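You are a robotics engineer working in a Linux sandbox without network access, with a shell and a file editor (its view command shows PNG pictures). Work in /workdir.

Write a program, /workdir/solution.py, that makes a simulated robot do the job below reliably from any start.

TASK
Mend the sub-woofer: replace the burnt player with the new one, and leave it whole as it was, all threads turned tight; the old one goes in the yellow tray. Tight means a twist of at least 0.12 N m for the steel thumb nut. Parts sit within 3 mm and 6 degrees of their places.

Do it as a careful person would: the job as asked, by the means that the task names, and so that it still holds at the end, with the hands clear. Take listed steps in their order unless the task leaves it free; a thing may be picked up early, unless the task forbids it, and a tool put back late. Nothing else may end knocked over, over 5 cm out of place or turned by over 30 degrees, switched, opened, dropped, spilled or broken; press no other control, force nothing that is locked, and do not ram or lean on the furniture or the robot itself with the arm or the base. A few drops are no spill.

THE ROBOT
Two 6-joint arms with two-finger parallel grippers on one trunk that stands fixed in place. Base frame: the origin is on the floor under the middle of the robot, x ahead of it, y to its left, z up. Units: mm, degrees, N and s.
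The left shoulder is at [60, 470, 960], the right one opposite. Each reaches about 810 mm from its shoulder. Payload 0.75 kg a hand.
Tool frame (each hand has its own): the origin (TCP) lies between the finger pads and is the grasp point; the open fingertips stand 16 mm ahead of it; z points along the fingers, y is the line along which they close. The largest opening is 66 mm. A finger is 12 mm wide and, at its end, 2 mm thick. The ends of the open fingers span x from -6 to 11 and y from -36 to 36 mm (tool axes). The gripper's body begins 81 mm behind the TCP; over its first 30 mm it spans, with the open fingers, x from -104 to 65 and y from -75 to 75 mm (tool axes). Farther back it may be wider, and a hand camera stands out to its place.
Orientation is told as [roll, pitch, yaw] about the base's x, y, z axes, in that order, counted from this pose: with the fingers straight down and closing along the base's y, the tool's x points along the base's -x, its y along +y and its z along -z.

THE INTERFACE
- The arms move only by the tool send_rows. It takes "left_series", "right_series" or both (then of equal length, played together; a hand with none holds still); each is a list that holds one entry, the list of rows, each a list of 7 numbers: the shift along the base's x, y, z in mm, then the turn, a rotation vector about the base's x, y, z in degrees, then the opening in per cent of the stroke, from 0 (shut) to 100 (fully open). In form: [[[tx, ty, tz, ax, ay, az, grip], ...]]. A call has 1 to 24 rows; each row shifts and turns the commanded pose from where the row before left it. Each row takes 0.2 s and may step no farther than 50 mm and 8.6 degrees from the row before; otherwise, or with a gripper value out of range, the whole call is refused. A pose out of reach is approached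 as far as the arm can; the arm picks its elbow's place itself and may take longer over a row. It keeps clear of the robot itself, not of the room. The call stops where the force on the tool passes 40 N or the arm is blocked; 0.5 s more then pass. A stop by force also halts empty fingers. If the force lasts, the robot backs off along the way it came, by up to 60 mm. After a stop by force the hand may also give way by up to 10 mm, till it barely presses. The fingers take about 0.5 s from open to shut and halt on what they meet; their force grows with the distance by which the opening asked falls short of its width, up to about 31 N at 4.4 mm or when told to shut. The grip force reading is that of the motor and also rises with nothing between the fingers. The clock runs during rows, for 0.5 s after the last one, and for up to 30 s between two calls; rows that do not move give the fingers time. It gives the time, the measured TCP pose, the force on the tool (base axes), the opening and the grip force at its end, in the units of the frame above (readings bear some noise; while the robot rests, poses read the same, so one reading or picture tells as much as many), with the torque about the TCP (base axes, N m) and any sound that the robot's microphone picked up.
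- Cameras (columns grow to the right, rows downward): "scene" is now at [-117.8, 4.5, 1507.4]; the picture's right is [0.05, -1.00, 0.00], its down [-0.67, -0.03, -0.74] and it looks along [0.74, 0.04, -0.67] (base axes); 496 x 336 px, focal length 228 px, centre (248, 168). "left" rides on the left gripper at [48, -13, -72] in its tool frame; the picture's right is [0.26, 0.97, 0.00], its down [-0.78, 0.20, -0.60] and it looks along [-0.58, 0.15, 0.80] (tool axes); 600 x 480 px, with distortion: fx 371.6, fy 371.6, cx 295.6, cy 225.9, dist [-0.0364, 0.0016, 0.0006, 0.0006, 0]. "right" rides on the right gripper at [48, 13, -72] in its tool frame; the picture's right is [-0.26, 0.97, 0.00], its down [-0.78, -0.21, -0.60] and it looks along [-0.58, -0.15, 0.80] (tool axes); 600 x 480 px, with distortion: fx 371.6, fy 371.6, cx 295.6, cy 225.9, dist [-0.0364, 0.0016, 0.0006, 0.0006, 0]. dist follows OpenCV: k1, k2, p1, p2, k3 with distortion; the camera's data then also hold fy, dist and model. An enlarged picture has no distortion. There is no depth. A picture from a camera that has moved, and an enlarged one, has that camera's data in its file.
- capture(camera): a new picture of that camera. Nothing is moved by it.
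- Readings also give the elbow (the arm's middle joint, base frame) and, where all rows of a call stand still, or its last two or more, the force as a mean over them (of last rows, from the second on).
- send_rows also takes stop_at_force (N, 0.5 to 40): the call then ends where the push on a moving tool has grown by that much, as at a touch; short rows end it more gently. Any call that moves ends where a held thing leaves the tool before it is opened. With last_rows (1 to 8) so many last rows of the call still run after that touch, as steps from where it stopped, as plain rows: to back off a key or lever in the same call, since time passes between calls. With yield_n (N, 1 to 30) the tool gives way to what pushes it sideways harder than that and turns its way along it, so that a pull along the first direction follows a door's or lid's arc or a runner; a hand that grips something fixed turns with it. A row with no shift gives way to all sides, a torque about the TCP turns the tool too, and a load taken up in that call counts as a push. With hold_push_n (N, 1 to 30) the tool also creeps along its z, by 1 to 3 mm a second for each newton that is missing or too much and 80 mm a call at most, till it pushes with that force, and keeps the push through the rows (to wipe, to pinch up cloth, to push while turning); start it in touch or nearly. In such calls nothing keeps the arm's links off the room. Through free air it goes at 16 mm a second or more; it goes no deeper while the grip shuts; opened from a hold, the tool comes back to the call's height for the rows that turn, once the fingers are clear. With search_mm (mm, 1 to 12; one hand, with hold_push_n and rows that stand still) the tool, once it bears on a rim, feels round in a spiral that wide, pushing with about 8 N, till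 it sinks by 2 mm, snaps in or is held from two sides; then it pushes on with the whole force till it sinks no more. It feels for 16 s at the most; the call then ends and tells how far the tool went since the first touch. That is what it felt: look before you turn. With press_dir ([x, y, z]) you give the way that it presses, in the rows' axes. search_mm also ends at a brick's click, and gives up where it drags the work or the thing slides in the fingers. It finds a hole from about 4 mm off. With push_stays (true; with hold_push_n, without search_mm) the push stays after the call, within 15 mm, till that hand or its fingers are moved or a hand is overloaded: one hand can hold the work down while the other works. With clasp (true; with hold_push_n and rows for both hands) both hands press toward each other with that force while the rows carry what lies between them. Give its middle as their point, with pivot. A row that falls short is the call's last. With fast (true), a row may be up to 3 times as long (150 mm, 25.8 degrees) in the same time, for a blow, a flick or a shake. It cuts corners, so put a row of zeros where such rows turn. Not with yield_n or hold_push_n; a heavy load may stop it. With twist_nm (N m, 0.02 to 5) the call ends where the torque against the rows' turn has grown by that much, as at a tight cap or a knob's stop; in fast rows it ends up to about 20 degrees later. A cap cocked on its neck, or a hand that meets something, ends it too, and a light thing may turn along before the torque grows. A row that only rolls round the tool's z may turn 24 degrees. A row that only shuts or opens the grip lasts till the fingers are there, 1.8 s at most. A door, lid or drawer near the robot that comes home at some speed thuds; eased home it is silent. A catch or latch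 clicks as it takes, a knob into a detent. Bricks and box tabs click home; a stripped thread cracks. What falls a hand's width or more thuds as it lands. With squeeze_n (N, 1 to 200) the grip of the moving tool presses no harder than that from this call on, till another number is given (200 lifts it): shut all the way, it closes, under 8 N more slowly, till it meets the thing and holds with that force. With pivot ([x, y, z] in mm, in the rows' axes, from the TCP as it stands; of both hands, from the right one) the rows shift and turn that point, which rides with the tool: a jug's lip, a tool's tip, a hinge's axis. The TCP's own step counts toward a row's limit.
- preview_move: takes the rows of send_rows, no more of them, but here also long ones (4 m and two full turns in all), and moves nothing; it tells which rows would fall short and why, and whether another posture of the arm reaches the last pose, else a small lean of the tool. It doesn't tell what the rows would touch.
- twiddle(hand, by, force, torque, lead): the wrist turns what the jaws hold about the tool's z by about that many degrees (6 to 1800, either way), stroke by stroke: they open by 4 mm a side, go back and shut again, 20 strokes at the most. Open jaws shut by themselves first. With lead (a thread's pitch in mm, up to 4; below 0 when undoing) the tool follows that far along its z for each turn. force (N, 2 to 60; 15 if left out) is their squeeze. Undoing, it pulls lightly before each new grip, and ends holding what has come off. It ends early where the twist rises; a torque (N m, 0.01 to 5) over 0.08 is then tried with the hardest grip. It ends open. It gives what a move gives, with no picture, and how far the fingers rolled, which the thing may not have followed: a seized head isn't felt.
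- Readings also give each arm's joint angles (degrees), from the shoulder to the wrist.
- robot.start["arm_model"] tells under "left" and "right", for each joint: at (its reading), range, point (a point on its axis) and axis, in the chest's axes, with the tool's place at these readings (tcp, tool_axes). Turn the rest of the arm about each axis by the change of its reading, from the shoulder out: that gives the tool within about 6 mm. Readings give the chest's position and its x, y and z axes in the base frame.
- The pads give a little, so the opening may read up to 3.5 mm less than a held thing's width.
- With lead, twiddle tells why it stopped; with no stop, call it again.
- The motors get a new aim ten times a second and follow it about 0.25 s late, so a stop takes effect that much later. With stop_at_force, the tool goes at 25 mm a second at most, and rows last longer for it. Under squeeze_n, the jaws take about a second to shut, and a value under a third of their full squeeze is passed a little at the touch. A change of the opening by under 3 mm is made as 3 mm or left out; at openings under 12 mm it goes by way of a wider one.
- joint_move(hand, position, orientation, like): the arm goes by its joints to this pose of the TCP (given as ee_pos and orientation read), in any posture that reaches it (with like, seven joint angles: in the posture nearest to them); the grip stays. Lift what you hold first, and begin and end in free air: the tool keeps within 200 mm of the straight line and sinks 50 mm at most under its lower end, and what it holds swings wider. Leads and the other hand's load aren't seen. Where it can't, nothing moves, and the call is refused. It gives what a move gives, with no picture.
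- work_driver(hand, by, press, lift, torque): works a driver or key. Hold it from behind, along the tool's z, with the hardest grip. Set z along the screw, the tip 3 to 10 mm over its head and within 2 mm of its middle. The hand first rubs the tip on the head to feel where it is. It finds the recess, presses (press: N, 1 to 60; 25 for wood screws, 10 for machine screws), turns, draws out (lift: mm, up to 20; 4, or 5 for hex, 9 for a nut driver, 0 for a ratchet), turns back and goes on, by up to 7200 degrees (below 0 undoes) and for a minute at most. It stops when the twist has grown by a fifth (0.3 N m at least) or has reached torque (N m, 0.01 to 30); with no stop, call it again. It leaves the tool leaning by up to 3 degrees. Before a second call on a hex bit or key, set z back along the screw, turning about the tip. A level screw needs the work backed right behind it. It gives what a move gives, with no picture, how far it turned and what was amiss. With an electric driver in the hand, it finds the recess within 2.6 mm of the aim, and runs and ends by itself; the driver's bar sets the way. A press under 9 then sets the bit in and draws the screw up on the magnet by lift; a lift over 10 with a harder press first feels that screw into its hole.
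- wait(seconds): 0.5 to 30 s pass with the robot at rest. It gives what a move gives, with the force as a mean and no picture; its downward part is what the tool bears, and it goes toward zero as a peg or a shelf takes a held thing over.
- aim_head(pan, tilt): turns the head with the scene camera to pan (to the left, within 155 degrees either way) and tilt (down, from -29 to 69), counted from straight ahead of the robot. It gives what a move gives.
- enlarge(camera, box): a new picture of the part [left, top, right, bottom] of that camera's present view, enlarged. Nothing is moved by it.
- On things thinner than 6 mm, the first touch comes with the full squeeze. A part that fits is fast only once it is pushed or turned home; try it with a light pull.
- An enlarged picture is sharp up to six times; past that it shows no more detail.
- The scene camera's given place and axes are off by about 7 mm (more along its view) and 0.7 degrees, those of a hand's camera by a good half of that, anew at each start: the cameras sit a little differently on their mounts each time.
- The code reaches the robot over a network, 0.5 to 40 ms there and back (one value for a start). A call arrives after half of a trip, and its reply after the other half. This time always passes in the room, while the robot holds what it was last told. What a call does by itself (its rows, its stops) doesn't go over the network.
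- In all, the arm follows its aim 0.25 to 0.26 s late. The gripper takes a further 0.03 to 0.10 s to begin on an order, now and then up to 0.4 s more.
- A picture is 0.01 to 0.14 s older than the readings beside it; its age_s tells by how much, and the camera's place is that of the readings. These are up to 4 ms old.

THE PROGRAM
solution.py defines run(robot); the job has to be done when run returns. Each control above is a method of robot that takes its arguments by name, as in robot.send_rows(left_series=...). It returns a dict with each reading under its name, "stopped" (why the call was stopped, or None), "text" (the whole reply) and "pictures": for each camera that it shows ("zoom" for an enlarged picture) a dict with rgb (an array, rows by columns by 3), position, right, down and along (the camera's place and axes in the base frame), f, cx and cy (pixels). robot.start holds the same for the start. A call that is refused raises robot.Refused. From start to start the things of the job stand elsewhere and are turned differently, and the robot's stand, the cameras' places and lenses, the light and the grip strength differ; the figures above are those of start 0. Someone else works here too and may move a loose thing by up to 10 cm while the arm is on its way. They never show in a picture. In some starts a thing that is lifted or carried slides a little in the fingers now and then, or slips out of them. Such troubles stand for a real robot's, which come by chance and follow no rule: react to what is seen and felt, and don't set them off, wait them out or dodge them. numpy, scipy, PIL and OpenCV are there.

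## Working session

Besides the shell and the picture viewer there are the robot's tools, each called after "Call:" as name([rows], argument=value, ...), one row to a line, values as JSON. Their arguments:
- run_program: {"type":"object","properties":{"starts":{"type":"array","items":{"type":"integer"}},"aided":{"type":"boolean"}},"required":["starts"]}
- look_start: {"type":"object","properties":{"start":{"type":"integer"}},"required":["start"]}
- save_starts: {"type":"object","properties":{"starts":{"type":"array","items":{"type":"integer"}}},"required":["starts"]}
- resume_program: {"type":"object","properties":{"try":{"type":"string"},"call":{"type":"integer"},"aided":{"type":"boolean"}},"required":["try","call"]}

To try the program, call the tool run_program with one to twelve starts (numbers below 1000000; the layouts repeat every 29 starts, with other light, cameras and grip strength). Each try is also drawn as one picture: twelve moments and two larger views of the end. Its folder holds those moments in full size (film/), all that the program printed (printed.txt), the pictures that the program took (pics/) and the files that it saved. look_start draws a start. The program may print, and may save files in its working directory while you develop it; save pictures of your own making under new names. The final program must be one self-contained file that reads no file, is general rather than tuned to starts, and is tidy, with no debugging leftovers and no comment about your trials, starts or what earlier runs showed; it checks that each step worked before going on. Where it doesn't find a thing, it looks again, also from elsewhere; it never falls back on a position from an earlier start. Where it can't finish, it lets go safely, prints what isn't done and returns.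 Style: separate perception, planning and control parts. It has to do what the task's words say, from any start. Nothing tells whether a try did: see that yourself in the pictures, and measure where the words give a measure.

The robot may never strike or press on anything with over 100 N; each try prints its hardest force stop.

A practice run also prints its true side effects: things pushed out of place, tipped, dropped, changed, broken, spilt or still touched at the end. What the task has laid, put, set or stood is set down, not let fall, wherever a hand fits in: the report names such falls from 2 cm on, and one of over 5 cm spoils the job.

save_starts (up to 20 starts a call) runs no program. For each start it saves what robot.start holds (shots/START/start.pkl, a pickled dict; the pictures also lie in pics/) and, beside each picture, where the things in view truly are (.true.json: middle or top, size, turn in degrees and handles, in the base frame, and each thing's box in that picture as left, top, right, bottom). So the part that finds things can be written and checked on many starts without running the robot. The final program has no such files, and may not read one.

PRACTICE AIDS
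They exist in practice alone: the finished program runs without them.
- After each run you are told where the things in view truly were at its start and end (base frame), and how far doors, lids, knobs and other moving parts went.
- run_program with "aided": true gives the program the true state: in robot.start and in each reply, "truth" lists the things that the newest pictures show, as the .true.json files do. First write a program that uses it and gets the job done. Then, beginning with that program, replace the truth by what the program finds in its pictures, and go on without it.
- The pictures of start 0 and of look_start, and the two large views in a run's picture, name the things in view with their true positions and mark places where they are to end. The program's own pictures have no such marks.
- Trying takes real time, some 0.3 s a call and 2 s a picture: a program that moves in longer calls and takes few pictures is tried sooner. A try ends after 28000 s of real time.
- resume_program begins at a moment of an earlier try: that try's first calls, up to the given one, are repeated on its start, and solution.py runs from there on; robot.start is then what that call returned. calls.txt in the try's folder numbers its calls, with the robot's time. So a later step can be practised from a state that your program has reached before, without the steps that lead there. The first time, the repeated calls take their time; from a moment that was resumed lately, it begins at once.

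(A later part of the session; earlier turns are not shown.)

```bash
cd /workdir; cat src/a_geometry.py src/b_vision.py src/c_shapes.py src/d_world.py
```

```text
import cv2
import numpy as np
from scipy.spatial.transform import Rotation

# ======================================================================================
# Geometry: poses are 4 x 4 matrices, lengths are in mm and angles in degrees
# ======================================================================================

UP = np.array([0., 0., 1.])
FINGERS_DOWN = np.diag([-1., 1., -1.])


def pose(rotation=None, place=(0, 0, 0)):
    T = np.eye(4)
    T[:3, 3] = place
    if rotation is not None:
        T[:3, :3] = rotation
    return T


def shift(x=0., y=0., z=0.):
    return pose(None, (x, y, z))


def turn(vector):
    return cv2.Rodrigues(np.radians(np.asarray(vector, float)))[0]


def spin(angle):
    return pose(turn(angle * UP))


def motion(six):
    return pose(turn(six[3:6]), six[:3])


def inv(T):
    return pose(T[:3, :3].T, -T[:3, :3].T @ T[:3, 3])


def apply(T, points):
    return np.asarray(points, float) @ T[:3, :3].T + T[:3, 3]


def rotvec(T):
    return Rotation.from_matrix(T[:3, :3]).as_rotvec(degrees=True)


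def gap(goal, now):
    """The shift and the turn, in world axes, that take one pose to the other."""
    return np.r_[goal[:3, 3] - now[:3, 3], rotvec(goal[:3, :3] @ now[:3, :3].T)]


def moved(T, six):
    """The pose shifted, and turned about its own origin, in world axes."""
    return pose(turn(six[3:]) @ T[:3, :3], T[:3, 3] + six[:3])


def norm(vector):
    return float(np.linalg.norm(vector))


def unit(vectors):
    vectors = np.asarray(vectors, float)
    return vectors / np.maximum(np.linalg.norm(vectors, axis=-1, keepdims=True), 1e-9)


def wrap(angle, period=360.):
    return (angle + period / 2) % period - period / 2


def heading(T):
    return float(np.degrees(np.arctan2(T[1, 0], T[0, 0])))


def tilt(T):
    return float(np.degrees(np.arccos(np.clip(T[2, 2], -1, 1))))


def level(T):
    return shift(*T[:3, 3]) @ spin(heading(T))


def grid(*axes):
    return np.stack(np.meshgrid(*axes, indexing="ij"), -1).reshape(-1, len(axes)).astype(float)


def ring(radius, count):
    angles = np.linspace(0, 2 * np.pi, count, endpoint=False)
    return radius * np.c_[np.cos(angles), np.sin(angles)]


# ======================================================================================
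# Perception: fitting edge models to pictures
# ======================================================================================

class View:
    """A picture with its camera. `read` is the camera's pose as told, `pose` as believed."""

    def __init__(self, picture):
        self.rgb = np.ascontiguousarray(picture["rgb"], np.uint8)
        self.height, self.width = self.rgb.shape[:2]
        self.focal = np.array([picture["f"], picture.get("fy", picture["f"])], float)
        self.centre = np.array([picture["cx"], picture["cy"]], float) - .5
        self.dist = np.array(picture.get("dist", np.zeros(5)), float)
        axes = np.column_stack([picture["right"], picture["down"], picture["along"]])
        self.read = pose(Rotation.from_matrix(axes).as_matrix(), picture["position"])
        self.pose = self.read
        self.screens = []  # (shape, pose in the camera) of things that hide others
        self.gradients = gradients(self.rgb, .8)
        self.white = float(np.percentile(self.rgb[::4, ::4].max(-1), 85))

    def project(self, points):
        """Pixels of points that are given in the camera's frame."""
        flat = points[..., :2] / np.maximum(points[..., 2:], 1.)
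        x, y = flat[..., 0], flat[..., 1]
        r2 = np.minimum(x * x + y * y, 3.)
        k1, k2, p1, p2, k3 = self.dist
        k = 1 + r2 * (k1 + r2 * (k2 + r2 * k3))
        return np.stack([x * k + 2 * p1 * x * y + p2 * (r2 + 2 * x * x),
                         y * k + p1 * (r2 + 2 * y * y) + 2 * p2 * x * y], -1) * self.focal + self.centre

    def pixels(self, points):
        """Pixels of points that are given in the world."""
        return self.project(apply(inv(self.pose), points))

    def rays(self, pixels):
        matrix = np.array([[self.focal[0], 0, self.centre[0]], [0, self.focal[1], self.centre[1]], [0, 0, 1]])
        flat = cv2.undistortPoints(np.asarray(pixels, float).reshape(-1, 1, 2), matrix, self.dist)
        return unit(np.c_[flat.reshape(-1, 2), np.ones(len(flat))])

    def inside(self, pixels, border=3):
        return (pixels > border).all(-1) & (pixels < np.array([self.width, self.height]) - 1 - border).all(-1)

    def screened(self, points):
        """Which points (camera frame) lie behind a known thing."""
        hidden = np.zeros(len(points), bool)
        for shape, T in self.screens:
            back = inv(T)
            hidden |= shape.hides(apply(back, points), back[:3, 3])
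        return hidden

    def overhead(self, xs, ys, level):
        """A level plane as seen from above (rows by ys, columns by xs), and where it is in sight."""
        x, y = np.meshgrid(xs, ys)
        points = apply(inv(self.pose), np.dstack([x, y, np.full(x.shape, level)]))
        pixels = self.project(points).astype(np.float32)
        crowding = (xs[1] - xs[0]) * self.focal[0] / max(np.median(points[..., 2]), 50)
        source = cv2.GaussianBlur(self.rgb, (0, 0), max(.4 * crowding, .3))
        sparse = points[::3, ::3]
        screened = self.screened(sparse.reshape(-1, 3)).reshape(sparse.shape[:2]).astype(np.uint8)
        screened = cv2.resize(cv2.dilate(screened, np.ones((3, 3))), x.shape[::-1]) > 0
        return (cv2.remap(source, pixels, None, cv2.INTER_LINEAR, borderMode=cv2.BORDER_REPLICATE),
                self.inside(pixels) & (points[..., 2] > 15) & ~screened)


DARK, GREY, YELLOW, GREEN = range(4)


def colours(rgb, white):
    """How much, from 0 to 1, pixels are of each of the colours above."""
    red, green, blue = np.moveaxis(np.asarray(rgb, np.float32) + 1, -1, 0)
    most, least = np.maximum(np.maximum(red, green), blue), np.minimum(np.minimum(red, green), blue)
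    light = (most / white - .5) / .25
    return np.clip([1 - light, np.minimum(light + .7, (least / most - .74) / .08),
                    ((np.minimum(red, green) - blue) / most - .3) / .12,
                    (1 - np.maximum(red, blue) / green - .05) / .1], 0, 1)


def gradients(rgb, blur):
    smooth = cv2.GaussianBlur(rgb.astype(np.float32), (0, 0), blur)
    return cv2.Sobel(smooth, -1, 1, 0, scale=1 / 8), cv2.Sobel(smooth, -1, 0, 1, scale=1 / 8)


def edge_maps(rgb, cell):
    """Coarse maps of edge strength: 16 by the way to the bright side, then 8 for either side."""
    gx, gy = gradients(rgb, 1.1)
    channel = (gx * gx + gy * gy).argmax(-1)[..., None]
    gx, gy = (np.take_along_axis(g, channel, -1)[..., 0] for g in (gx, gy))
    power, angle = gx * gx + gy * gy, np.arctan2(gy, gx)
    maps = []
    for sector in range(16):
        along = np.maximum(np.cos(angle - np.float32(sector * np.pi / 8)), 0)
        strength = cv2.dilate(power / (power + 16) * along ** 8, np.ones((cell | 1, cell | 1)))
        maps.append(cv2.GaussianBlur(strength, (0, 0), .6 * cell)[::cell, ::cell])
    return np.array(maps + [np.maximum(maps[k], maps[k + 8]) for k in range(8)])


class Shape:
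    """A rigid thing: sampled edges, spots of known colour, and the solids that can hide them.

    An edge's sign is +1 where the inside of an outline is the brighter side, -1 where it is
    the darker one, and 0 where that depends on the light or the background."""

    def __init__(self, step):
        self.step = step
        self.points, self.tangents, self.signs = np.zeros((0, 3)), np.zeros((0, 3)), np.zeros(0)
        self.spots, self.tints = np.zeros((0, 3)), np.zeros(0, int)
        self.hulls, self.posts, self.flanks, self.corners = [], [], [], []

    def _add(self, points, tangents, sign):
        self.points = np.r_[self.points, points]
        self.tangents = np.r_[self.tangents, tangents]
        self.signs = np.r_[self.signs, np.broadcast_to(sign, len(points))]

    def line(self, start, end, sign=0):
        start, end = np.array(start, float), np.array(end, float)
        count = max(1, int(norm(end - start) / self.step))
        self._add(start + np.outer((np.arange(count) + .5) / count, end - start),
                  np.tile(unit(end - start), (count, 1)), sign)

    def rect(self, x0, x1, y0, y1, z, sign=0):
        corners = [(x0, y0, z), (x1, y0, z), (x1, y1, z), (x0, y1, z)]
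        for k in range(4):
            self.line(corners[k - 1], corners[k], sign)

    def circle(self, x, y, z, radius, sign=0):
        cos, sin = ring(1, max(12, int(2 * np.pi * radius / self.step))).T
        self._add(np.c_[x + radius * cos, y + radius * sin, z + 0 * cos], np.c_[-sin, cos, 0 * cos], sign)

    def paint(self, tint, places, z):
        self.spots = np.r_[self.spots, np.c_[places, np.full(len(places), z)]]
        self.tints = np.r_[self.tints, [tint] * len(places)]

    def hull(self, normals, offsets):
        """A convex solid: all points p with normals @ p <= offsets."""
        self.hulls.append((np.array(normals, float), np.array(offsets, float) - .15))

    def block(self, x0, x1, y0, y1, z0, z1):
        self.hull(np.r_[np.eye(3), -np.eye(3)], [x1, y1, z1, -x0, -y0, -z0])
        self.corners.append(grid((x0, x1), (y0, y1), (z0, z1)))

    def post(self, x, y, z0, z1, radius, sign=None):
        """An upright cylinder; given a sign, its two flanks count as edges."""
        self.posts.append((x, y, z0 + .15, z1 - .15, radius - .15))
        self.corners.append(np.array([(x + dx, y + dy, z) for dx, dy in ring(radius, 12) for z in (z0, z1)]))
        if sign is not None:
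            self.flanks.append((x, y, z0, z1, radius, sign))

    def join(self, other, place):
        x, y, z = place
        self._add(other.points + place, other.tangents, other.signs)
        self.corners += [corners + place for corners in other.corners]
        self.hulls += [(normals, offsets + normals @ place) for normals, offsets in other.hulls]
        self.posts += [tuple(np.add(post, (x, y, z, z, 0))) for post in other.posts]
        self.flanks += [tuple(np.add(flank, (x, y, z, z, 0, 0))) for flank in other.flanks]
        return self

    def hides(self, points, eye):
        way = eye - points + 1e-7
        hidden = np.zeros(len(points), bool)
        for normals, offsets in self.hulls:
            speed = way @ normals.T
            when = (offsets - points @ normals.T) / speed
            hidden |= np.where(speed < 0, when, 0).max(1, initial=0) < np.where(speed > 0, when, 1).min(1, initial=1)
        for x, y, z0, z1, radius in self.posts:
            off = points[:, :2] - (x, y)
            a, b = (way[:, :2] ** 2).sum(1), (off * way[:, :2]).sum(1)
            root = np.sqrt(np.maximum(b * b - a * ((off * off).sum(1) - radius ** 2), 0))
            low, high = (z0 - points[:, 2]) / way[:, 2], (z1 - points[:, 2]) / way[:, 2]
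            enter = np.maximum(np.maximum((-b - root) / a, np.minimum(low, high)), 0)
            hidden |= enter < np.minimum(np.minimum((-b + root) / a, np.maximum(low, high)), 1)
        return hidden

    def edges(self, eye):
        """Points, tangents and signs of the edges that can be seen from the eye."""
        points, tangents, signs = [self.points], [self.tangents], [self.signs]
        for x, y, z0, z1, radius, sign in self.flanks:
            away = eye[:2] - (x, y)
            if norm(away) < 1.3 * radius:
                continue
            count = max(2, int(1.5 * (z1 - z0) / self.step))
            heights = z0 + (z1 - z0) * (np.arange(count) + .5) / count
            for side in (-1, 1):
                angle = np.arctan2(away[1], away[0]) + side * np.arccos(radius / norm(away))
                points.append(np.outer(heights, UP) + (x + radius * np.cos(angle), y + radius * np.sin(angle), 0))
                tangents.append(np.tile(side * UP, (count, 1)))
                signs.append(np.full(count, sign))
        points, tangents, signs = map(np.concatenate, (points, tangents, signs))
        free = ~self.hides(points, eye)
        return points[free], tangents[free], signs[free]


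class Fit:
    """A shape's pose in a camera, with how much of its outline the picture bears out."""

    def __init__(self, T, weights, covariance):
        self.T, self.covariance = T, covariance
        self.support, self.count = float(np.sum(weights)), len(weights)
        self.merit = self.support / (self.count + 10)


def outline(view, shape, T):
    """The visible edge points of a shape at T: places in the camera, pixels, normals, signs."""
    points, tangents, signs = shape.edges(inv(T)[:3, 3])
    points, tangents = apply(T, points), tangents @ T[:3, :3].T
    pixels = view.project(points)
    along = unit(view.project(points + .1 * tangents) - pixels)
    keep = (points[:, 2] > 15) & view.inside(pixels) & ~view.screened(points)
    return points[keep], pixels[keep], np.c_[along[:, 1], -along[:, 0]][keep], signs[keep]


def nearest_edges(view, pixels, normals, signs, width):
    """For each edge point: how far along its normal the picture's edge lies, and a weight."""
    span, step = np.ceil(2.5 * width) + 1, .5 if width < 3 else 1.
    offsets = np.arange(-span, span + .1, step)
    at = (pixels[:, None] + offsets[None, :, None] * normals[:, None]).astype(np.float32)
    gx, gy = (cv2.remap(g, at[..., 0], at[..., 1], cv2.INTER_CUBIC) for g in view.gradients)
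    nx, ny = normals[:, 0, None, None], normals[:, 1, None, None]
    across = gx * nx + gy * ny
    size = np.sqrt((across ** 2).mean(-1))
    parallel = np.sqrt(((gy * nx - gx * ny) ** 2).mean(-1)) < .5 * size + .5
    valid = (parallel & (across.sum(-1) * signs[:, None] >= 0))[:, 1:-1]
    before, here, after = size[:, :-2], size[:, 1:-1], size[:, 2:]
    peak = valid & (here > before) & (here >= after) & (here > 1.5)
    distance = offsets[1:-1] + step * np.clip(
        .5 * (before - after) / np.minimum(before - 2 * here + after, -1e-6), -.5, .5)
    weight = peak * here ** 2 / (here ** 2 + 12.) * np.exp(-.5 * (distance / width) ** 2)
    best = np.arange(len(pixels)), (weight * np.sqrt(here)).argmax(1)
    return distance[best], weight[best]


def refine(view, shape, prior, frame, spread, start=None, widths=(6, 4, 3, 2, 1.5, 1, 1, 1)):
    """Fits a shape's pose in the camera. `spread` is the doubt about the prior pose: three
    shifts and three turns along the axes of `frame`, which is given in the camera too."""
    T = prior if start is None else start
    stiffness, back = np.asarray(spread, float) ** -2, inv(frame)
    for width in widths:
        points, pixels, normals, signs = outline(view, shape, T)
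        if len(points) < 8:
            return Fit(T, [], np.diag(1 / stiffness))
        distance, weight = nearest_edges(view, pixels, normals, signs, width)
        change = back @ T @ inv(prior) @ frame
        state = gap(change, np.eye(4))
        slope = np.stack([((view.project(points + .05 * frame[:3, k]) - pixels) * normals).sum(1) / .05
                          for k in range(3)], 1)
        jacobian = np.c_[slope, np.radians(np.cross(apply(back, points) - state[:3], slope))]
        trust = weight / (.35 * width ** 2 * max(1, weight.sum() / 60))
        information = jacobian.T @ (jacobian * trust[:, None]) + np.diag(stiffness)
        step = np.linalg.solve(information, jacobian.T @ (trust * distance) - stiffness * state)
        T = frame @ moved(change, step) @ back @ prior
    return Fit(T, weight, np.linalg.inv(information))


def sectors(normals, signs):
    """The index into View.edge_maps for each edge point."""
    normals = normals * np.where(signs < 0, -1, 1)[..., None]
    sector = np.round(np.arctan2(normals[..., 1], normals[..., 0]) * 8 / np.pi).astype(int) % 16
    return np.where(signs == 0, 16 + sector % 8, sector)


def thinned(count, most):
    return np.linspace(0, count - 1, min(count, most)).astype(int)


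def swivel_guesses(view, shape, T, reach, rolls=(-5, 0, 5), keep=8, cell=3):
    """Poses of a shape that suit the picture if the camera looks up to `reach` pixels astray."""
    _, pixels, normals, signs = outline(view, shape, T)
    if len(pixels) < 8:
        return []
    some = thinned(len(pixels), 300)
    pixels, normals, signs = pixels[some], normals[some], signs[some]
    cells, spare = int(reach / cell) + 1, 30
    maps = np.pad(edge_maps(view.rgb, cell), [(0, 0)] + [(cells + spare,) * 2] * 2, constant_values=.15)
    middle, peaks = pixels.mean(0), []
    for roll in rolls:
        R = turn(roll * UP)[:2, :2]
        corners = np.round(((pixels - middle) @ R.T + middle) / cell).astype(int) + spare
        score = sum(maps[k, y:y + 2 * cells + 1, x:x + 2 * cells + 1]
                    for k, (x, y) in zip(sectors(normals @ R.T, signs), corners))
        peaks += [(score[y, x], roll, (x - cells) * cell, (y - cells) * cell)
                  for y, x in np.argwhere(score >= cv2.dilate(score, np.ones((5, 5))))]
    guesses = []
    for _, roll, dx, dy in sorted(peaks, reverse=True)[:keep]:
        old, new = view.rays([middle, middle + (dx, dy)])
        guesses.append(pose(turn(np.degrees(np.cross(old, new))) @ turn(roll * old)) @ T)
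    return guesses


def colour_match(view, shape, T):
    """How well the picture bears out the colours of a shape at T: the worst of them counts."""
    points = apply(T, shape.spots)
    pixels = view.project(points)
    seen = view.inside(pixels) & ~view.screened(points) & ~shape.hides(shape.spots, inv(T)[:3, 3])
    if not seen.any():
        return 1.
    found = colours([cv2.getRectSubPix(view.rgb, (3, 3), tuple(map(float, pixel))).mean((0, 1))
                     for pixel in pixels[seen]], view.white)
    tints = shape.tints[seen]
    return min(1., min(float(found[tint, tints == tint].mean()) for tint in set(tints)) / .7)


def overhead_guesses(view, shape, rest, centre, radius, headings, keep=10, cell=3):
    """Likely poses of a shape that lies as in `rest` on a level surface near the centre."""
    points, spots = apply(rest, shape.points), apply(rest, shape.spots)
    face = max(points[:, 2], key=lambda z: np.sum(np.abs(points[:, 2] - z) < 1))
    some = np.flatnonzero(np.abs(points[:, 2] - face) < 5)
    some = some[thinned(len(some), 140)]
    normals = np.cross(shape.tangents[some] @ rest[:3, :3].T, -UP)
    painted = np.abs(spots[:, 2] - face) < 20
    marks = np.r_[points[some], spots[painted]]
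    weights = np.r_[np.full(len(some), 1 / len(some)), np.full(painted.sum(), .6 / max(painted.sum(), 1))]

    extent = np.linalg.norm(marks[:, :2], axis=1).max()
    size = max(extent / 24, 1.2)  # of a cell, in mm
    cells, spare = int(radius / size) + 1, int(extent / size) + 2
    steps = np.arange(-(cells + spare) * cell, (cells + spare) * cell + 1) * size / cell
    rgb, seen = view.overhead(centre[0] + steps, centre[1] + steps, centre[2] + face)
    maps = np.r_[edge_maps(rgb, cell), colours(cv2.blur(rgb, (cell, cell))[::cell, ::cell], view.white)]
    maps[:, ~seen[::cell, ::cell]] = .15

    best, turned = np.zeros((2, 2 * cells + 1, 2 * cells + 1), np.float32)
    for angle in headings:
        R = turn(angle * UP)
        corners = np.round(marks @ R[:2].T / size).astype(int) + spare
        layers = np.r_[sectors(normals @ R[:2].T, shape.signs[some]), 24 + shape.tints[painted]]
        score = np.zeros_like(best)
        for layer, (x, y), weight in zip(layers, corners, weights):
            score += np.float32(weight) * maps[layer, y:y + 2 * cells + 1, x:x + 2 * cells + 1]
        turned[score > best] = angle
        best = np.maximum(best, score)
    peaks = sorted(np.argwhere(best >= cv2.dilate(best, np.ones((7, 7)))), key=lambda at: -best[tuple(at)])
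    return [shift(*centre) @ shift((x - cells) * size, (y - cells) * size) @ spin(turned[y, x]) @ rest
            for y, x in peaks[:keep]]


def best_standing(view, shape, guesses, rise=2., lean=.7):
    """Refines guesses of where a shape stands; gives the best one's score, from 0 to 1, and pose."""
    best, back = (0., None), inv(view.pose)
    for guess in guesses:
        fit = refine(view, shape, back @ guess, back @ shift(*guess[:3, 3]), (10, 10, rise, lean, lean, 10),
                     widths=(4, 3, 2, 1.5, 1, 1))
        score = fit.support / (fit.count + .1 * len(shape.points)) * colour_match(view, shape, fit.T)
        if score > best[0]:
            best = score, view.pose @ fit.T
    return best


# ======================================================================================
# Perception: what the things look like. Each has its origin in the middle of its underside
# and its x along its length; in the sub-woofer, x points to the bass port.
# ======================================================================================

TIP = 16.  # from the TCP to the fingertips
DECK = 110.  # the board under the face panel
SHAFTS = [(-76., 38.), (-40., 38.), (-4., 38.)]
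STUDS = [(-83., -38.), (23., -38.)]
CRADLE = (-30., -38.)
PORT = (62., 0.)


def finger_shape(opening, grown=0.):
    shape = Shape(.8)
    for side in (-1, 1):
        y = opening / 2 - .09
        front, rear, outer = np.array([[7.2, side * y, TIP], [-2.6, side * y, TIP - .19], [7.2, side * (y + 2.06), TIP]])
        for start, end in ((rear, rear + 40 * np.array([-.358, side * .1, -1])), (front, rear),
                           (outer + 30 * np.array([.202, side * .438, -1]), outer)):
            inset = .5 * unit(end - start)
            shape.line(start + inset, end - inset, -side)
        normals = np.array([[0, 0, 1], [1, 0, .202], [-1, 0, .358], [0, -side, -.1], [0, side, .438], [0, 0, -1]])
        shape.hull(normals, (normals * [front, front, rear, front, outer, -80 * UP]).sum(1) + grown)
        y0, y1 = sorted((side * (y + 4), side * (y + 30)))
        shape.block(0, 28, y0, y1, -70, -36)
    return shape


def cabinet_shape():
    shape = Shape(2.)
    shape.rect(-104.6, 104.6, -74.6, 74.6, DECK)
    shape.block(-104.5, 104.5, -74.5, 74.5, 0, DECK)
    shape.block(-50, 50, -83, -74.5, 10, 100)
    shape.rect(-90.1, 13.4, 15.6, 61.8, 111.3, -1)
    shape.circle(*PORT, 116.5, 20.4, -1)
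    shape.post(*PORT, DECK, 116.5, 24)
    for x, y in SHAFTS:
        shape.circle(x, y, 125.8, 8, 1)
        shape.post(x, y, DECK, 125.8, 8)
        shape.post(x, y, 135, 153, 3, -1)
    for x, y in STUDS:
        shape.post(x, y, 112, 133, 2.4, 0)
    for x, y in grid((-97, 97), (-67, 67)):
        shape.block(x - 4.5, x + 4.5, y - 4.5, y + 4.5, DECK, 117.5)
    ribs = Shape(2.)
    for x, y, dx, dy in ((0, 17.1, 42, 1.5), (0, -17.1, 42, 1.5), (44.15, 0, 1.5, 15), (-44.15, 0, 1.5, 15)):
        ribs.rect(x - dx, x + dx, y - dy, y + dy, 0, -1)
        ribs.block(x - dx, x + dx, y - dy, y + dy, 0, 4)
    return shape.join(ribs, (*CRADLE, DECK))


def panel_shape():
    shape = Shape(2.5)
    shape.rect(-105, 105, -75, 75, 32)
    shape.block(-105, 105, -75, 75, -1, 32)
    for y in (12, 5, -2, -9):
        shape.rect(-90, 0, y - 2.5, y, 32, -1)
    shape.rect(-67.5, 7.5, -50.5, -25.5, 32, -1)
    for x, y in SHAFTS:
        shape.circle(x, y, 32, 5, -1)
    shape.circle(*PORT, 40, 29)
    shape.circle(*PORT, 40, 24.5)
    shape.post(*PORT, 32, 40, 29)
    shape.paint(GREY, grid((-97, 20, 97), (-65, 20, 65)), 32)
    return shape


def knob_shape():
    shape = Shape(1.2)
    shape.circle(0, 0, 15, 8)
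    shape.circle(0, 0, 13.7, 8.9)
    shape.circle(0, 0, 0, 8.9, -1)
    shape.post(0, 0, 0, 13.7, 8.9, -1)
    shape.post(0, 0, 13.7, 15, 8)
    shape.paint(DARK, ring(5.5, 8), 15)
    return shape


def nut_shape():
    shape = Shape(1.)
    shape.circle(0, 0, 12, 10.4)
    shape.circle(0, 0, 0, 10.4)
    shape.circle(0, 0, 12, 2.8)
    shape.post(0, 0, 0, 12, 10.4)
    shape.paint(GREY, ring(6.5, 8), 12)
    return shape


def frame_shape():
    shape = Shape(2.)
    shape.rect(-63, 63, -19, 19, 4.5)
    shape.rect(-37.5, 37.5, -12.3, 12.3, 4.5)
    for side in (-1, 1):
        shape.circle(53 * side, 0, 4.5, 3.6)
        shape.block(-63, 63, *sorted((12.3 * side, 19 * side)), 0, 4.5)
        shape.block(*sorted((37.5 * side, 63 * side)), -19, 19, 0, 4.5)
    return shape


def player_shape(new):
    shape = Shape(1.5)
    shape.rect(-34.9, 34.9, -10.6, 10.6, 33)
    shape.block(-34.9, 34.9, -10.6, 10.6, 9, 33)
    shape.rect(-42, 42, -15, 15, 9)
    shape.block(-42, 42, -15, 15, 0, 9)
    shape.paint(GREEN, np.r_[grid((-30, -10, 10, 30), (-13, 13)), grid((-39, 39), (-8, 8))], 9)
    for x in (-27.4, -19.5, -11.6, -3.7) if new else (-27.4,):
        shape.rect(x - 3.1, x + 3.1, -8.3, -3.7, 33, 1)
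    if new:
        shape.rect(5.8, 21.2, 1.3, 7.5, 33, 1)
        shape.rect(7.2, 19.8, 2.7, 6.1, 33, -1)
        shape.paint(DARK, [(-32, 4), (-14, -2), (2, 6), (2, 0), (2, -6), (25, 3), (31, 3), (28, 7)], 33)
    else:
        shape.circle(-7.3, .6, 33, 9.5, 1)
        shape.rect(17.7, 35.5, -6, 6, 33, 1)
    return shape


def tray_shape():
    shape = Shape(3.)
    shape.rect(-60, 60, -42.5, 42.5, 21.5)
    shape.block(-60, 60, -42.5, 42.5, 0, 4)
    for side in (-1, 1):
        shape.block(-60, 60, *sorted((39.5 * side, 42.5 * side)), 0, 21.5)
        shape.block(*sorted((57 * side, 60 * side)), -42.5, 42.5, 0, 21.5)
    shape.paint(YELLOW, grid((-45, -15, 15, 45), (-30, 30)), 14)
    return shape


# ======================================================================================
# The world as it is believed to be
# ======================================================================================

class Mishap(Exception):
    """A step did not go as expected."""


class Lost(Mishap):
    """A thing is not where it was believed to be."""

    def __init__(self, part):
        super().__init__(f"the {part.name} is not where it was expected")
        self.part = part


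class Part:
    """A loose thing, where it is, and how it is handled.

    It stands on the table or rides on a carrier: the sub-woofer or a hand. `hold` is the place
    of the fingertips on it, `width` the opening read there, `closings` the headings of the hand,
    `leans` its leans about the closing line. It meets its mates `depth` above its `seat`."""

    def __init__(self, name, shape, seat=(0, 0, 0), hold=(0, 0, 0), width=0., depth=0.,
                 closings=(0, 180), leans=(0,), period=360):
        self.name, self.shape, self.seat = name, shape, shift(*seat)
        self.hold, self.width, self.depth = np.array(hold, float), width, depth
        self.closings, self.leans = closings, leans
        self.period = period  # it looks the same after this turn; 0 if it is round
        corners = np.concatenate(shape.corners)
        self.half, self.height = np.abs(corners[:, :2]).max(0), corners[:, 2].max()
        self.gape = min(width + 16, 66.)
        self.carrier, self.local, self.seated = None, None, False

    @property
    def pose(self):
        return self.local if self.carrier is None else self.carrier.pose @ self.local

    def place(self, T, carrier=None):
        self.local = T if carrier is None else inv(carrier.pose) @ T
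        self.carrier, self.seated = carrier, False


class Woofer(Part):
    """The cabinet. Its place is part of the calibration, as the arms are gauged against it."""

    def __init__(self, calibration):
        super().__init__("sub-woofer", cabinet_shape(), hold=(*PORT, 143.3), width=57.4,
                         closings=range(0, 360, 10), leans=range(-45, 46, 5))
        self.calibration = calibration

    @property
    def pose(self):
        return self.calibration.box()


class Bench:
    """All the things of the job."""

    def __init__(self, calibration):
        self.woofer = Woofer(calibration)
        self.knobs = [Part(f"knob {n + 1}", knob_shape(), (*at, 143), (0, 0, 4), 17.1, 11, period=0)
                      for n, at in enumerate(SHAFTS)]
        self.panel = Part("face panel", panel_shape(), (0, 0, DECK), (*PORT, 33.3), 57.4, 15, (90, 270))
        self.nuts = [Part(f"thumb nut {n + 1}", nut_shape(), (*at, 125), (0, 0, 4), 19.4, 11, period=0)
                     for n, at in enumerate(STUDS)]
        self.frame = Part("clamp frame", frame_shape(), (*CRADLE, 119), (0, 0, .8), 36.8, 24, period=180)
        self.old, self.new = (Part(name, player_shape(new), (*CRADLE, DECK), (0, 0, 16), 20.9, 4,
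                                   leans=range(-50, 51, 10))
                              for name, new in (("burnt player", False), ("new player", True)))
        self.tray = Part("yellow tray", tray_shape(), period=180)
        self.parts = [*self.knobs, self.panel, *self.nuts, self.frame, self.old]
        for part in self.parts:
            self.seat(part)
        self.parts += [self.new, self.tray]
        self.ground = None  # a map of the table and of what else stands on it

    @property
    def table(self):
        return self.woofer.pose[2, 3]

    def seat(self, part):
        part.carrier, part.local, part.seated = self.woofer, part.seat, True

    def assembly(self):
        """The cabinet with the parts that are in their seats, as one shape."""
        shape = Shape(2.).join(self.woofer.shape, (0, 0, 0))
        for part in self.parts:
            if part.seated:
                shape.join(part.shape, part.local[:3, 3])
        return shape

    def resting(self, but=None):
        """The things whose place is known and that no hand holds."""
        return [thing for thing in (self.woofer, *self.parts) if thing is not but and thing.pose is not None
                and (thing.carrier is None or thing.carrier is self.woofer and but is not self.woofer)]
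```

```bash
cd /workdir; cat src/e_model.py src/f_ground.py src/g_plan.py
```

```text
# ======================================================================================
# Estimation: where the hands truly are
# ======================================================================================

class Kinematics:
    """One arm as its motors read it. Joint vectors leave out the seventh, fixed joint."""
    MOVING = [0, 1, 3, 4, 5, 6]

    def __init__(self, start, side):
        model = start["arm_model"][side]
        chest = pose(np.array(start["chest axes"], float).T, start["chest position"])
        self.home = np.array(model["at"])[self.MOVING]
        self.limits = np.array(model["range"])[self.MOVING]
        self.axes = unit(np.array(model["axis"])[self.MOVING] @ chest[:3, :3].T)
        self.points = apply(chest, np.array(model["point"])[self.MOVING])
        self.tool = chest @ pose(Rotation.from_matrix(np.array(model["tool_axes"]).T).as_matrix(), model["tcp"])
        self.shoulder, elbow, wrist = self.points[[1, 2, 4]]
        self.hand_length = norm(self.tool[:3, 3] - wrist)
        self.full_reach = norm(elbow - self.shoulder) + norm(wrist - elbow)

    def chain(self, joints):
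        """The tool's pose, and each joint's axis and a point on it."""
        T, axes, points = np.eye(4), [], []
        for axis, point, angle in zip(self.axes, self.points, joints - self.home):
            axes.append(T[:3, :3] @ axis)
            points.append(apply(T, point))
            R = turn(axis * angle)
            T = T @ pose(R, point - R @ point)
        return T @ self.tool, np.array(axes), np.array(points)

    def jacobian(self, joints):
        tool, axes, points = self.chain(joints)
        return np.r_[np.radians(np.cross(axes, tool[:3, 3] - points)).T, axes.T]

    def solve(self, goal, joints):
        for _ in range(40):
            error = gap(goal, self.chain(joints)[0])
            if norm(error) < .01:
                break
            J = self.jacobian(joints)
            step = np.linalg.solve(J.T @ J + 1e-3 * np.eye(6), J.T @ error)
            joints = joints + step / max(1, np.abs(step).max() / 12)
        return joints

    def wrist(self, tool):
        return tool[..., :3, 3] - self.hand_length * tool[..., :3, 2]

    def slack(self, tool):
        """How much farther from the shoulder the wrist could still go."""
        return self.full_reach - np.linalg.norm(self.wrist(tool) - self.shoulder, axis=-1)

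    def outward(self, place):
        return unit((place - self.shoulder) * (1, 1, 0))

    def bearing(self, place):
        away = place - self.shoulder
        return np.degrees(np.arctan2(away[..., 1], away[..., 0]))

    def roll(self, tool):
        """How far the hand is turned about its fingers from facing straight outward."""
        R = tool[..., :3, :3] @ FINGERS_DOWN
        yaw = np.degrees(np.arctan2(R[..., 1, 0] - R[..., 0, 1], R[..., 0, 0] + R[..., 1, 1]))
        return wrap(yaw - self.bearing(tool[..., :3, 3]))


class Calibration:
    """A Kalman filter over both arms' errors and the sub-woofer's place, fed by the hand cameras.

    For each arm: six joint offsets, three sags under gravity, the foot's and the camera's mount.
    For the sub-woofer: x, y, z and heading."""
    ARM_SPREAD = np.r_[1.2, 1, 1.2, 3, 3, 3, .5, .5, .5, 1.5, 1.5, 2, .2, .2, .1, .4, .4, .4, .15, .15, .15]
    NOISE = np.r_[.25, .25, .25, .07, .07, .07]

    def __init__(self, arms, box):
        size = len(self.ARM_SPREAD)
        self.arms = arms
        self.part = {"left": slice(0, size), "right": slice(size, 2 * size)}
        self.state = np.r_[np.zeros(2 * size), box[:3, 3], heading(box)]
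        self.covariance = np.diag(np.r_[self.ARM_SPREAD, self.ARM_SPREAD, 15, 15, 15, 3] ** 2)
        self.mounts = {}

    def box(self, state=None):
        x, y, z, angle = (self.state if state is None else state)[-4:]
        return shift(x, y, z) @ spin(angle)

    def move_box(self, box):
        self.state[[-4, -3, -1]] = *box[:2, 3], heading(box)
        self.doubt_box(10, 5)

    def doubt_box(self, distance, angle):
        self.covariance[-4:, -4:] += np.diag(np.square([distance, distance, 0, angle]))

    def tool(self, side, read, joints, state=None):
        """The true pose of a tool that reads as given."""
        errors, arm = (self.state if state is None else state)[self.part[side]], self.arms[side]
        plain, axes, points = arm.chain(joints)
        hand_middle = apply(plain, (0, 0, -100))
        lever = np.einsum("ij,ij->i", np.cross(hand_middle - points, -UP), axes)
        offsets = errors[:6].copy()
        offsets[1:5] += errors[[6, 7, 8, 8]] * lever[1:5] / (500, 300, 100, 100)
        foot = shift(*arm.shoulder)
        return foot @ motion(errors[9:15]) @ inv(foot) @ arm.chain(joints + offsets)[0] @ inv(plain) @ read

    def mount(self, side, state=None):
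        return motion((self.state if state is None else state)[self.part[side]][15:]) @ self.mounts[side]

    def innovation(self, side, read, joints, fit, frame, state):
        """How the seen box differs from the expected one, the slope of that, and its covariance."""
        def error(values):
            camera = self.tool(side, read, joints, values) @ self.mount(side, values)
            return gap(inv(frame) @ fit.T @ inv(self.box(values)) @ camera @ frame, np.eye(4))

        residual, slope = error(state), np.zeros((6, len(state)))
        for k in np.r_[np.arange(len(state))[self.part[side]], -4:0]:
            nudged = state.copy()
            nudged[k] += .01
            slope[:, k] = (residual - error(nudged)) / .01
        return residual, slope, slope @ self.covariance @ slope.T + fit.covariance + np.diag(self.NOISE ** 2)

    def surprise(self, *sighting):
        residual, _, covariance = self.innovation(*sighting, self.state)
        return float(np.sqrt(residual @ np.linalg.solve(covariance, residual)))

    def learn(self, *sighting):
        state = self.state
        for _ in range(2):
            residual, slope, covariance = self.innovation(*sighting, state)
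            gain = self.covariance @ slope.T @ np.linalg.inv(covariance)
            state = self.state + gain @ (residual + slope @ (state - self.state))
        self.state = state
        self.covariance -= gain @ covariance @ gain.T


# ======================================================================================
# Perception: the table
# ======================================================================================

MAP_X, MAP_Y, MAP_CELL = (100, 800), (-640, 640), 2.
LOW, TALL = 12., 120.  # heights given to what is beside the bare table, and to what stands on it


def map_cells(points):
    cells = np.round((points[..., :2] - (MAP_X[0], MAP_Y[0])) / MAP_CELL)
    return np.clip(cells, 0, np.r_[np.diff(MAP_X), np.diff(MAP_Y)] / MAP_CELL - 1).astype(np.int32)


def disc(radius):
    return cv2.getStructuringElement(cv2.MORPH_ELLIPSE, (2 * int(radius / MAP_CELL) + 1,) * 2)


def cleaned(mask, gaps, specks):
    """The mask with gaps filled and specks removed, each up to that radius."""
    filled = cv2.morphologyEx(mask.astype(np.uint8), cv2.MORPH_CLOSE, disc(gaps))
    return cv2.morphologyEx(filled, cv2.MORPH_OPEN, disc(specks))


def ground_map(view, things, table):
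    """A map that is 0 on bare table. What the known things hide is taken to be bare."""
    rgb, seen = view.overhead(np.arange(*MAP_X, MAP_CELL), np.arange(*MAP_Y, MAP_CELL), table)
    eye, known = view.pose[:3, 3], np.zeros(seen.shape, np.uint8)
    for thing in things:
        corners = apply(thing.pose, np.concatenate(thing.shape.corners))
        behind = eye + (corners - eye) * (eye[2] - table) / (eye[2] - corners[:, 2:])
        cv2.fillConvexPoly(known, cv2.convexHull(map_cells(behind)), 1)
    known = cv2.dilate(known, disc(16))

    shades = np.log(cv2.GaussianBlur(rgb.astype(np.float32), (0, 0), 1) + 10)
    plain = seen & (np.hypot(*gradients(shades, .6)).max(-1) < .025) & (known == 0)
    beside = plain & (cv2.dilate(known, disc(30)) > 0)
    unlike = shades - np.median(shades[beside], 0)
    alike = seen & (np.ptp(unlike, axis=-1) < .07) & (np.abs(unlike.mean(-1)) < .45)
    _, labels = cv2.connectedComponents(cleaned(plain & alike | known, 2, 18))
    bare = (labels == np.bincount(labels[labels > 0]).argmax()).astype(np.uint8)

    top = cv2.fillConvexPoly(np.zeros_like(bare), cv2.convexHull(cv2.findNonZero(bare)), 1)
    soft = np.abs(shades - cv2.GaussianBlur(shades, (0, 0), 2)).max(-1) < .04
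    shadows = top & cv2.dilate(known, disc(60)) & soft & seen
    bare = cleaned(bare | shadows, 2, 18)
    flat = bare | cleaned(alike, 8, 40)
    standing = cleaned(np.maximum.accumulate(flat, axis=0) - flat, 0, 16)
    return np.select([bare > 0, standing > 0], [0, TALL], LOW).astype(np.float32)


# ======================================================================================
# Planning
# ======================================================================================

CRUISE = 180.  # the height over the table that fingers and loads keep on their way
REACH_SPARE = 14.


class Relief:
    """A map of heights over the table, to tell where hands and parts have room."""

    def __init__(self, bench, but=None, booked=()):
        self.table = bench.table
        self.heights = bench.ground.copy()
        for shape, T in [(thing.shape, thing.pose) for thing in bench.resting(but)] + list(booked):
            for corners in shape.corners:
                corners, patch = apply(T, corners), np.zeros_like(self.heights)
                cv2.fillConvexPoly(patch, cv2.convexHull(map_cells(corners)), corners[:, 2].max() - self.table)
                np.maximum(self.heights, patch, out=self.heights)
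        self._grown = {0: self.heights}

    def top(self, points, margin=0):
        """The greatest height within the margin of each point."""
        if margin not in self._grown:
            self._grown[margin] = cv2.dilate(self.heights, disc(margin))
        cells = map_cells(points)
        return self._grown[margin][cells[..., 1], cells[..., 0]]

    def has_room(self, part, poses, margin, level=0.):
        outline = grid(*[np.linspace(-half, half, int(half / 5) + 2) for half in part.half], [0])
        if not part.period:
            outline, margin = np.zeros((1, 3)), margin + part.half[0]
        heights = self.top(spread_out(poses, outline), margin)
        return (np.abs(heights - level) < 1).all(-1)

    def clears(self, arm, tools, opening, margin):
        """Which of the tool poses leave fingers, gripper and forearm clear of everything."""
        fingers = np.array([(x, side * (opening / 2 + y), TIP - h)
                            for h in (0, 6, 13, 21, 30, 42, 55, 70, 85) for side in (-1, 1)
                            for x, y in ((-2.6 - .36 * h, 0), (7.2 + .2 * h, 0), (7.2 + .2 * h, 2 + .44 * h))])
        body = np.r_[grid(np.linspace(-104, 65, 8), np.linspace(-75, 75, 7), [-81]),
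                     grid((-104, -20, 65), (-75, -25, 25, 75), (-115, -150)), grid((-40, 40), (-40, 40), (-185, -225))]
        wrist = arm.wrist(tools)[:, None]
        forearm = wrist + unit(arm.shoulder - wrist) * np.arange(0, 241, 40)[:, None]
        free = np.ones(len(tools), bool)
        for points, around, above in ((spread_out(tools, fingers), margin / 5, -1.5),
                                      (spread_out(tools, body), margin, 6), (forearm, 35, 35)):
            free &= (points[..., 2] - self.table - self.top(points, around) > above).all(-1)
        return free


def spread_out(poses, points):
    return np.einsum("nij,pj->npi", poses[:, :3, :3], points, optimize=True) + poses[:, None, :3, 3]


def grasps(part):
    """The tool's poses on a part, and what each costs."""
    choices = grid(part.closings, part.leans)
    poses = [shift(*part.hold) @ shift(z=4 * np.cos(np.radians(lean)) + 5 * abs(np.sin(np.radians(lean))))
             @ spin(closing) @ pose(FINGERS_DOWN @ turn((0, lean, 0))) @ shift(-1.5, 0, 4 - TIP)
             for closing, lean in choices]
    return np.array(poses), np.abs(choices[:, 1])


def within_reach(arm, tool, spare=8.):
    """The tool's pose, leaned about the fingertips as far as the arm needs to get there."""
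    tip = shift(*apply(tool, TIP * UP))
    lean = tip @ pose(turn(.5 * np.cross(arm.outward(tip[:3, 3]), UP))) @ inv(tip)
    for _ in range(140):
        if arm.slack(tool) >= spare:
            break
        tool = lean @ tool
    return tool


def viewpoint(arm, mount, target, distance, roll=0., lean=0.):
    """A tool pose from which the hand's camera has the target in plain view."""
    sight = mount[:3, :3] @ unit((0, -.24, 1))
    for lean in np.arange(lean, 75, 2):
        R = turn(lean * np.cross(arm.outward(target), UP)) @ turn((arm.bearing(target) + roll) * UP) @ FINGERS_DOWN
        tool = pose(R, target - R @ (mount[:3, 3] + distance * sight))
        if arm.slack(tool) > 20:
            break
    return tool


def route(arm, start, goal, height):
    """Tool poses that lead up to the height, across, and down to the goal, a row apart."""
    def describe(tool):
        lean = np.cross(-UP, tool[:3, 2])
        return np.r_[tool[:3, 3], unit(lean) * np.degrees(np.arccos(np.clip(-tool[2, 2], -1, 1))), arm.roll(tool)]

    def build(state):
        return pose(turn(state[3:6]) @ turn((arm.bearing(state[:3]) + state[6]) * UP) @ FINGERS_DOWN, state[:3])

    corners = np.array([describe(start)] * 2 + [describe(goal)] * 2)
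    corners[1:3, 2] = np.maximum(corners[1:3, 2], height)
    poses = []
    for here, there, pace in zip(corners, corners[1:], (20, 30, 20)):
        change = there - here
        count = int(np.ceil(max(norm(change[:3]) / pace, norm(change[3:]) / 6)))
        poses += [within_reach(arm, build(here + change * (k + 1) / count)) for k in range(count)]
        poses += poses[-1:]
    return poses


class Leg:
    """One pick and place: which arm takes the part, as standing how, by which grasp, to where."""

    def __init__(self, side, stance, grasp, target, last):
        self.side, self.stance, self.grasp, self.target, self.last = side, stance, grasp, target, last


class Planner:
    def __init__(self, bench, arms):
        self.bench, self.arms = bench, arms
        self.sides = list(arms)
        self.worker = None  # the arm that takes the sub-woofer apart
        self.booked = {}  # the parking place of each part

    def costs(self, part, poses, relief, spare=0.):
        """What it costs to hold a part at each pose, by arm and grasp; infinite where it can't be."""
        holds, leans = grasps(part)
        tools = np.asarray(poses).reshape(-1, 1, 4, 4) @ holds
        costs = np.full((len(tools), len(self.arms), len(holds)), np.inf)
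        for index, arm in enumerate(self.arms.values()):
            roll = np.abs(arm.roll(tools))
            inward = -np.einsum("...i,...i", tools[..., :3, 2], arm.outward(tools[..., :3, 3]))
            near = np.linalg.norm((arm.wrist(tools) - arm.shoulder)[..., :2], axis=-1)
            fine = (arm.slack(shift(z=part.depth + 15) @ tools) > REACH_SPARE + spare) & (roll < 135 - spare)
            fine &= (inward < .35 - spare / 100) & (near > 215 + spare)
            if fine.any():
                fine[fine] = relief.clears(arm, tools[fine], part.gape, 10 + spare)
            costs[:, index] = np.where(fine, leans + (roll / 30) ** 2, np.inf)
        return costs

    def stances(self, part):
        """Turns of a part that don't matter, or that the closing fingers will give it, and their costs."""
        if part.seated:
            return [(np.eye(4), 0)]
        if not part.period:
            return [(spin(angle), abs(angle) / 3) for angle in range(-90, 90, 15)]
        if len(part.leans) > 1:
            middle = shift(z=part.height * 2 / 3)
            return [(middle @ spin(swing) @ pose(turn((rock, 0, 0))) @ inv(middle), 8 * abs(rock) + 5 * abs(swing))
                    for rock, swing in grid((0, -8, 8, -16, 16, -24, 24), (0, -15, 15))]
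        return [(np.eye(4), 0)]

    def booked_relief(self, part):
        return Relief(self.bench, part, [(other.shape, T) for other, T in self.booked.items() if other is not part])

    def free_spots(self, part, headings, margin, pitch=15):
        """The poses on the bare table where a part has room, also from the places booked for others."""
        relief = self.booked_relief(part)
        places = grid(np.arange(*MAP_X, pitch), np.arange(*MAP_Y, pitch), [self.bench.table])
        places = places[relief.top(places, margin) == 0]
        poses = np.array([shift(*place) @ spin(angle) for place in places for angle in headings]).reshape(-1, 4, 4)
        return poses[relief.has_room(part, poses, margin)]

    def leg(self, part, goals, prices=0., held_by=None):
        """The first leg of the cheapest way to one of the goals, if need be by way of the table."""
        relief, goals = Relief(self.bench, part), np.array(goals)
        turns, turn_costs = map(np.array, zip(*self.stances(part)))
        take = self.costs(part, part.pose @ turns, relief) + turn_costs[:, None, None]
        if held_by:
            take[:] = np.inf
            grasp = np.argmin([norm(rotvec(part.local @ hold)) for hold in grasps(part)[0]])
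            take[0, self.sides.index(held_by), grasp] = 0
        put = direct = self.costs(part, goals, relief) + np.reshape(prices, (-1, 1, 1))
        targets = goals
        if (take.min(0) + put.min(0)).min() > 120:
            spots = self.free_spots(part, range(0, 360, 20), 25, 25)
            if len(spots):
                stop, targets = self.costs(part, spots, relief, 8), np.r_[goals, spots]
                for _ in range(2):
                    onward = (stop + put.min(0)).min((1, 2), keepdims=True)
                    put = np.r_[direct, stop + onward + 80]
        total = take.min(0) + put.min(0)
        if not np.isfinite(total.min()):
            raise Mishap(f"no way was found to move the {part.name}")
        arm, grasp = np.unravel_index(total.argmin(), total.shape)
        target = put[:, arm, grasp].argmin()
        return Leg(self.sides[arm], turns[take[:, arm, grasp].argmin()], grasps(part)[0][grasp],
                   targets[target], target < len(goals))

    def book(self, part):
        """Books a place on the table for a seated part, near its seat and well clear of other things."""
        relief = self.booked_relief(part)
        seat = self.bench.woofer.pose @ part.seat
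        tools = shift(z=part.depth + 15) @ seat @ grasps(part)[0]
        usable = np.array([(arm.slack(tools) > REACH_SPARE) & (abs(arm.roll(tools)) < 125) & (side == self.worker)
                           for side, arm in self.arms.items()])
        for margin in (26, 18):
            spots = self.free_spots(part, heading(seat) + np.arange(-90, 91, 30), margin)
            costs = np.where(usable, self.costs(part, spots, relief, 12), np.inf).min((1, 2))
            costs += [norm(gap(spot, seat)) / 5 for spot in spots]
            if np.isfinite(costs).any():
                self.booked[part] = spots[costs.argmin()]
                return self.booked[part]
        raise Mishap(f"there is no room on the table for the {part.name}")

    def slide_is_free(self, goals, margin):
        woofer, relief = self.bench.woofer, Relief(self.bench, self.bench.woofer)
        free = relief.has_room(woofer, goals, margin)
        for share in (.3, .6):
            free &= relief.has_room(woofer, share * goals + (1 - share) * woofer.pose, 0)
        return free

    def working_place(self):
        """The nearest place for the sub-woofer where the arm with more room reaches every part upright."""
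        bench, box = self.bench, self.bench.woofer.pose
        if self.worker is None:
            spots = self.free_spots(bench.frame, (0, 90), 30) @ grasps(bench.frame)[0][0]
            self.worker = max(self.arms, key=lambda side: np.sum(self.arms[side].slack(spots) > 30))
        arm = self.arms[self.worker]
        tools = np.array([shift(z=part.depth + 15) @ part.seat @ grasps(part)[0][0]
                          for part in (bench.panel, bench.frame, *bench.knobs, *bench.nuts)])
        if arm.slack(box @ tools).min() > REACH_SPARE + 4:
            return box
        steps = sorted(grid(np.arange(-200, 201, 5), np.arange(-200, 201, 5)), key=norm)
        places = np.array([shift(*step) @ box for step in steps])
        places = places[arm.slack(places[:, None] @ tools).min(1) > REACH_SPARE + 12]
        for margin in (25, 10):
            free = self.slide_is_free(places, margin)
            if free.any():
                return places[free][0]
        raise Mishap("the sub-woofer can't be brought within reach")

    def slide(self, goal):
        """The arm and the grasp on the port's ring by which to slide the sub-woofer to the goal."""
        woofer = self.bench.woofer
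        costs = self.costs(woofer, [woofer.pose], Relief(self.bench))[0] \
            + self.costs(woofer, [goal], Relief(self.bench, woofer))[0]
        if not np.isfinite(costs.min()):
            raise Mishap("the sub-woofer is out of reach")
        arm, grasp = np.unravel_index(costs.argmin(), costs.shape)
        return self.sides[arm], grasps(woofer)[0][grasp]
```

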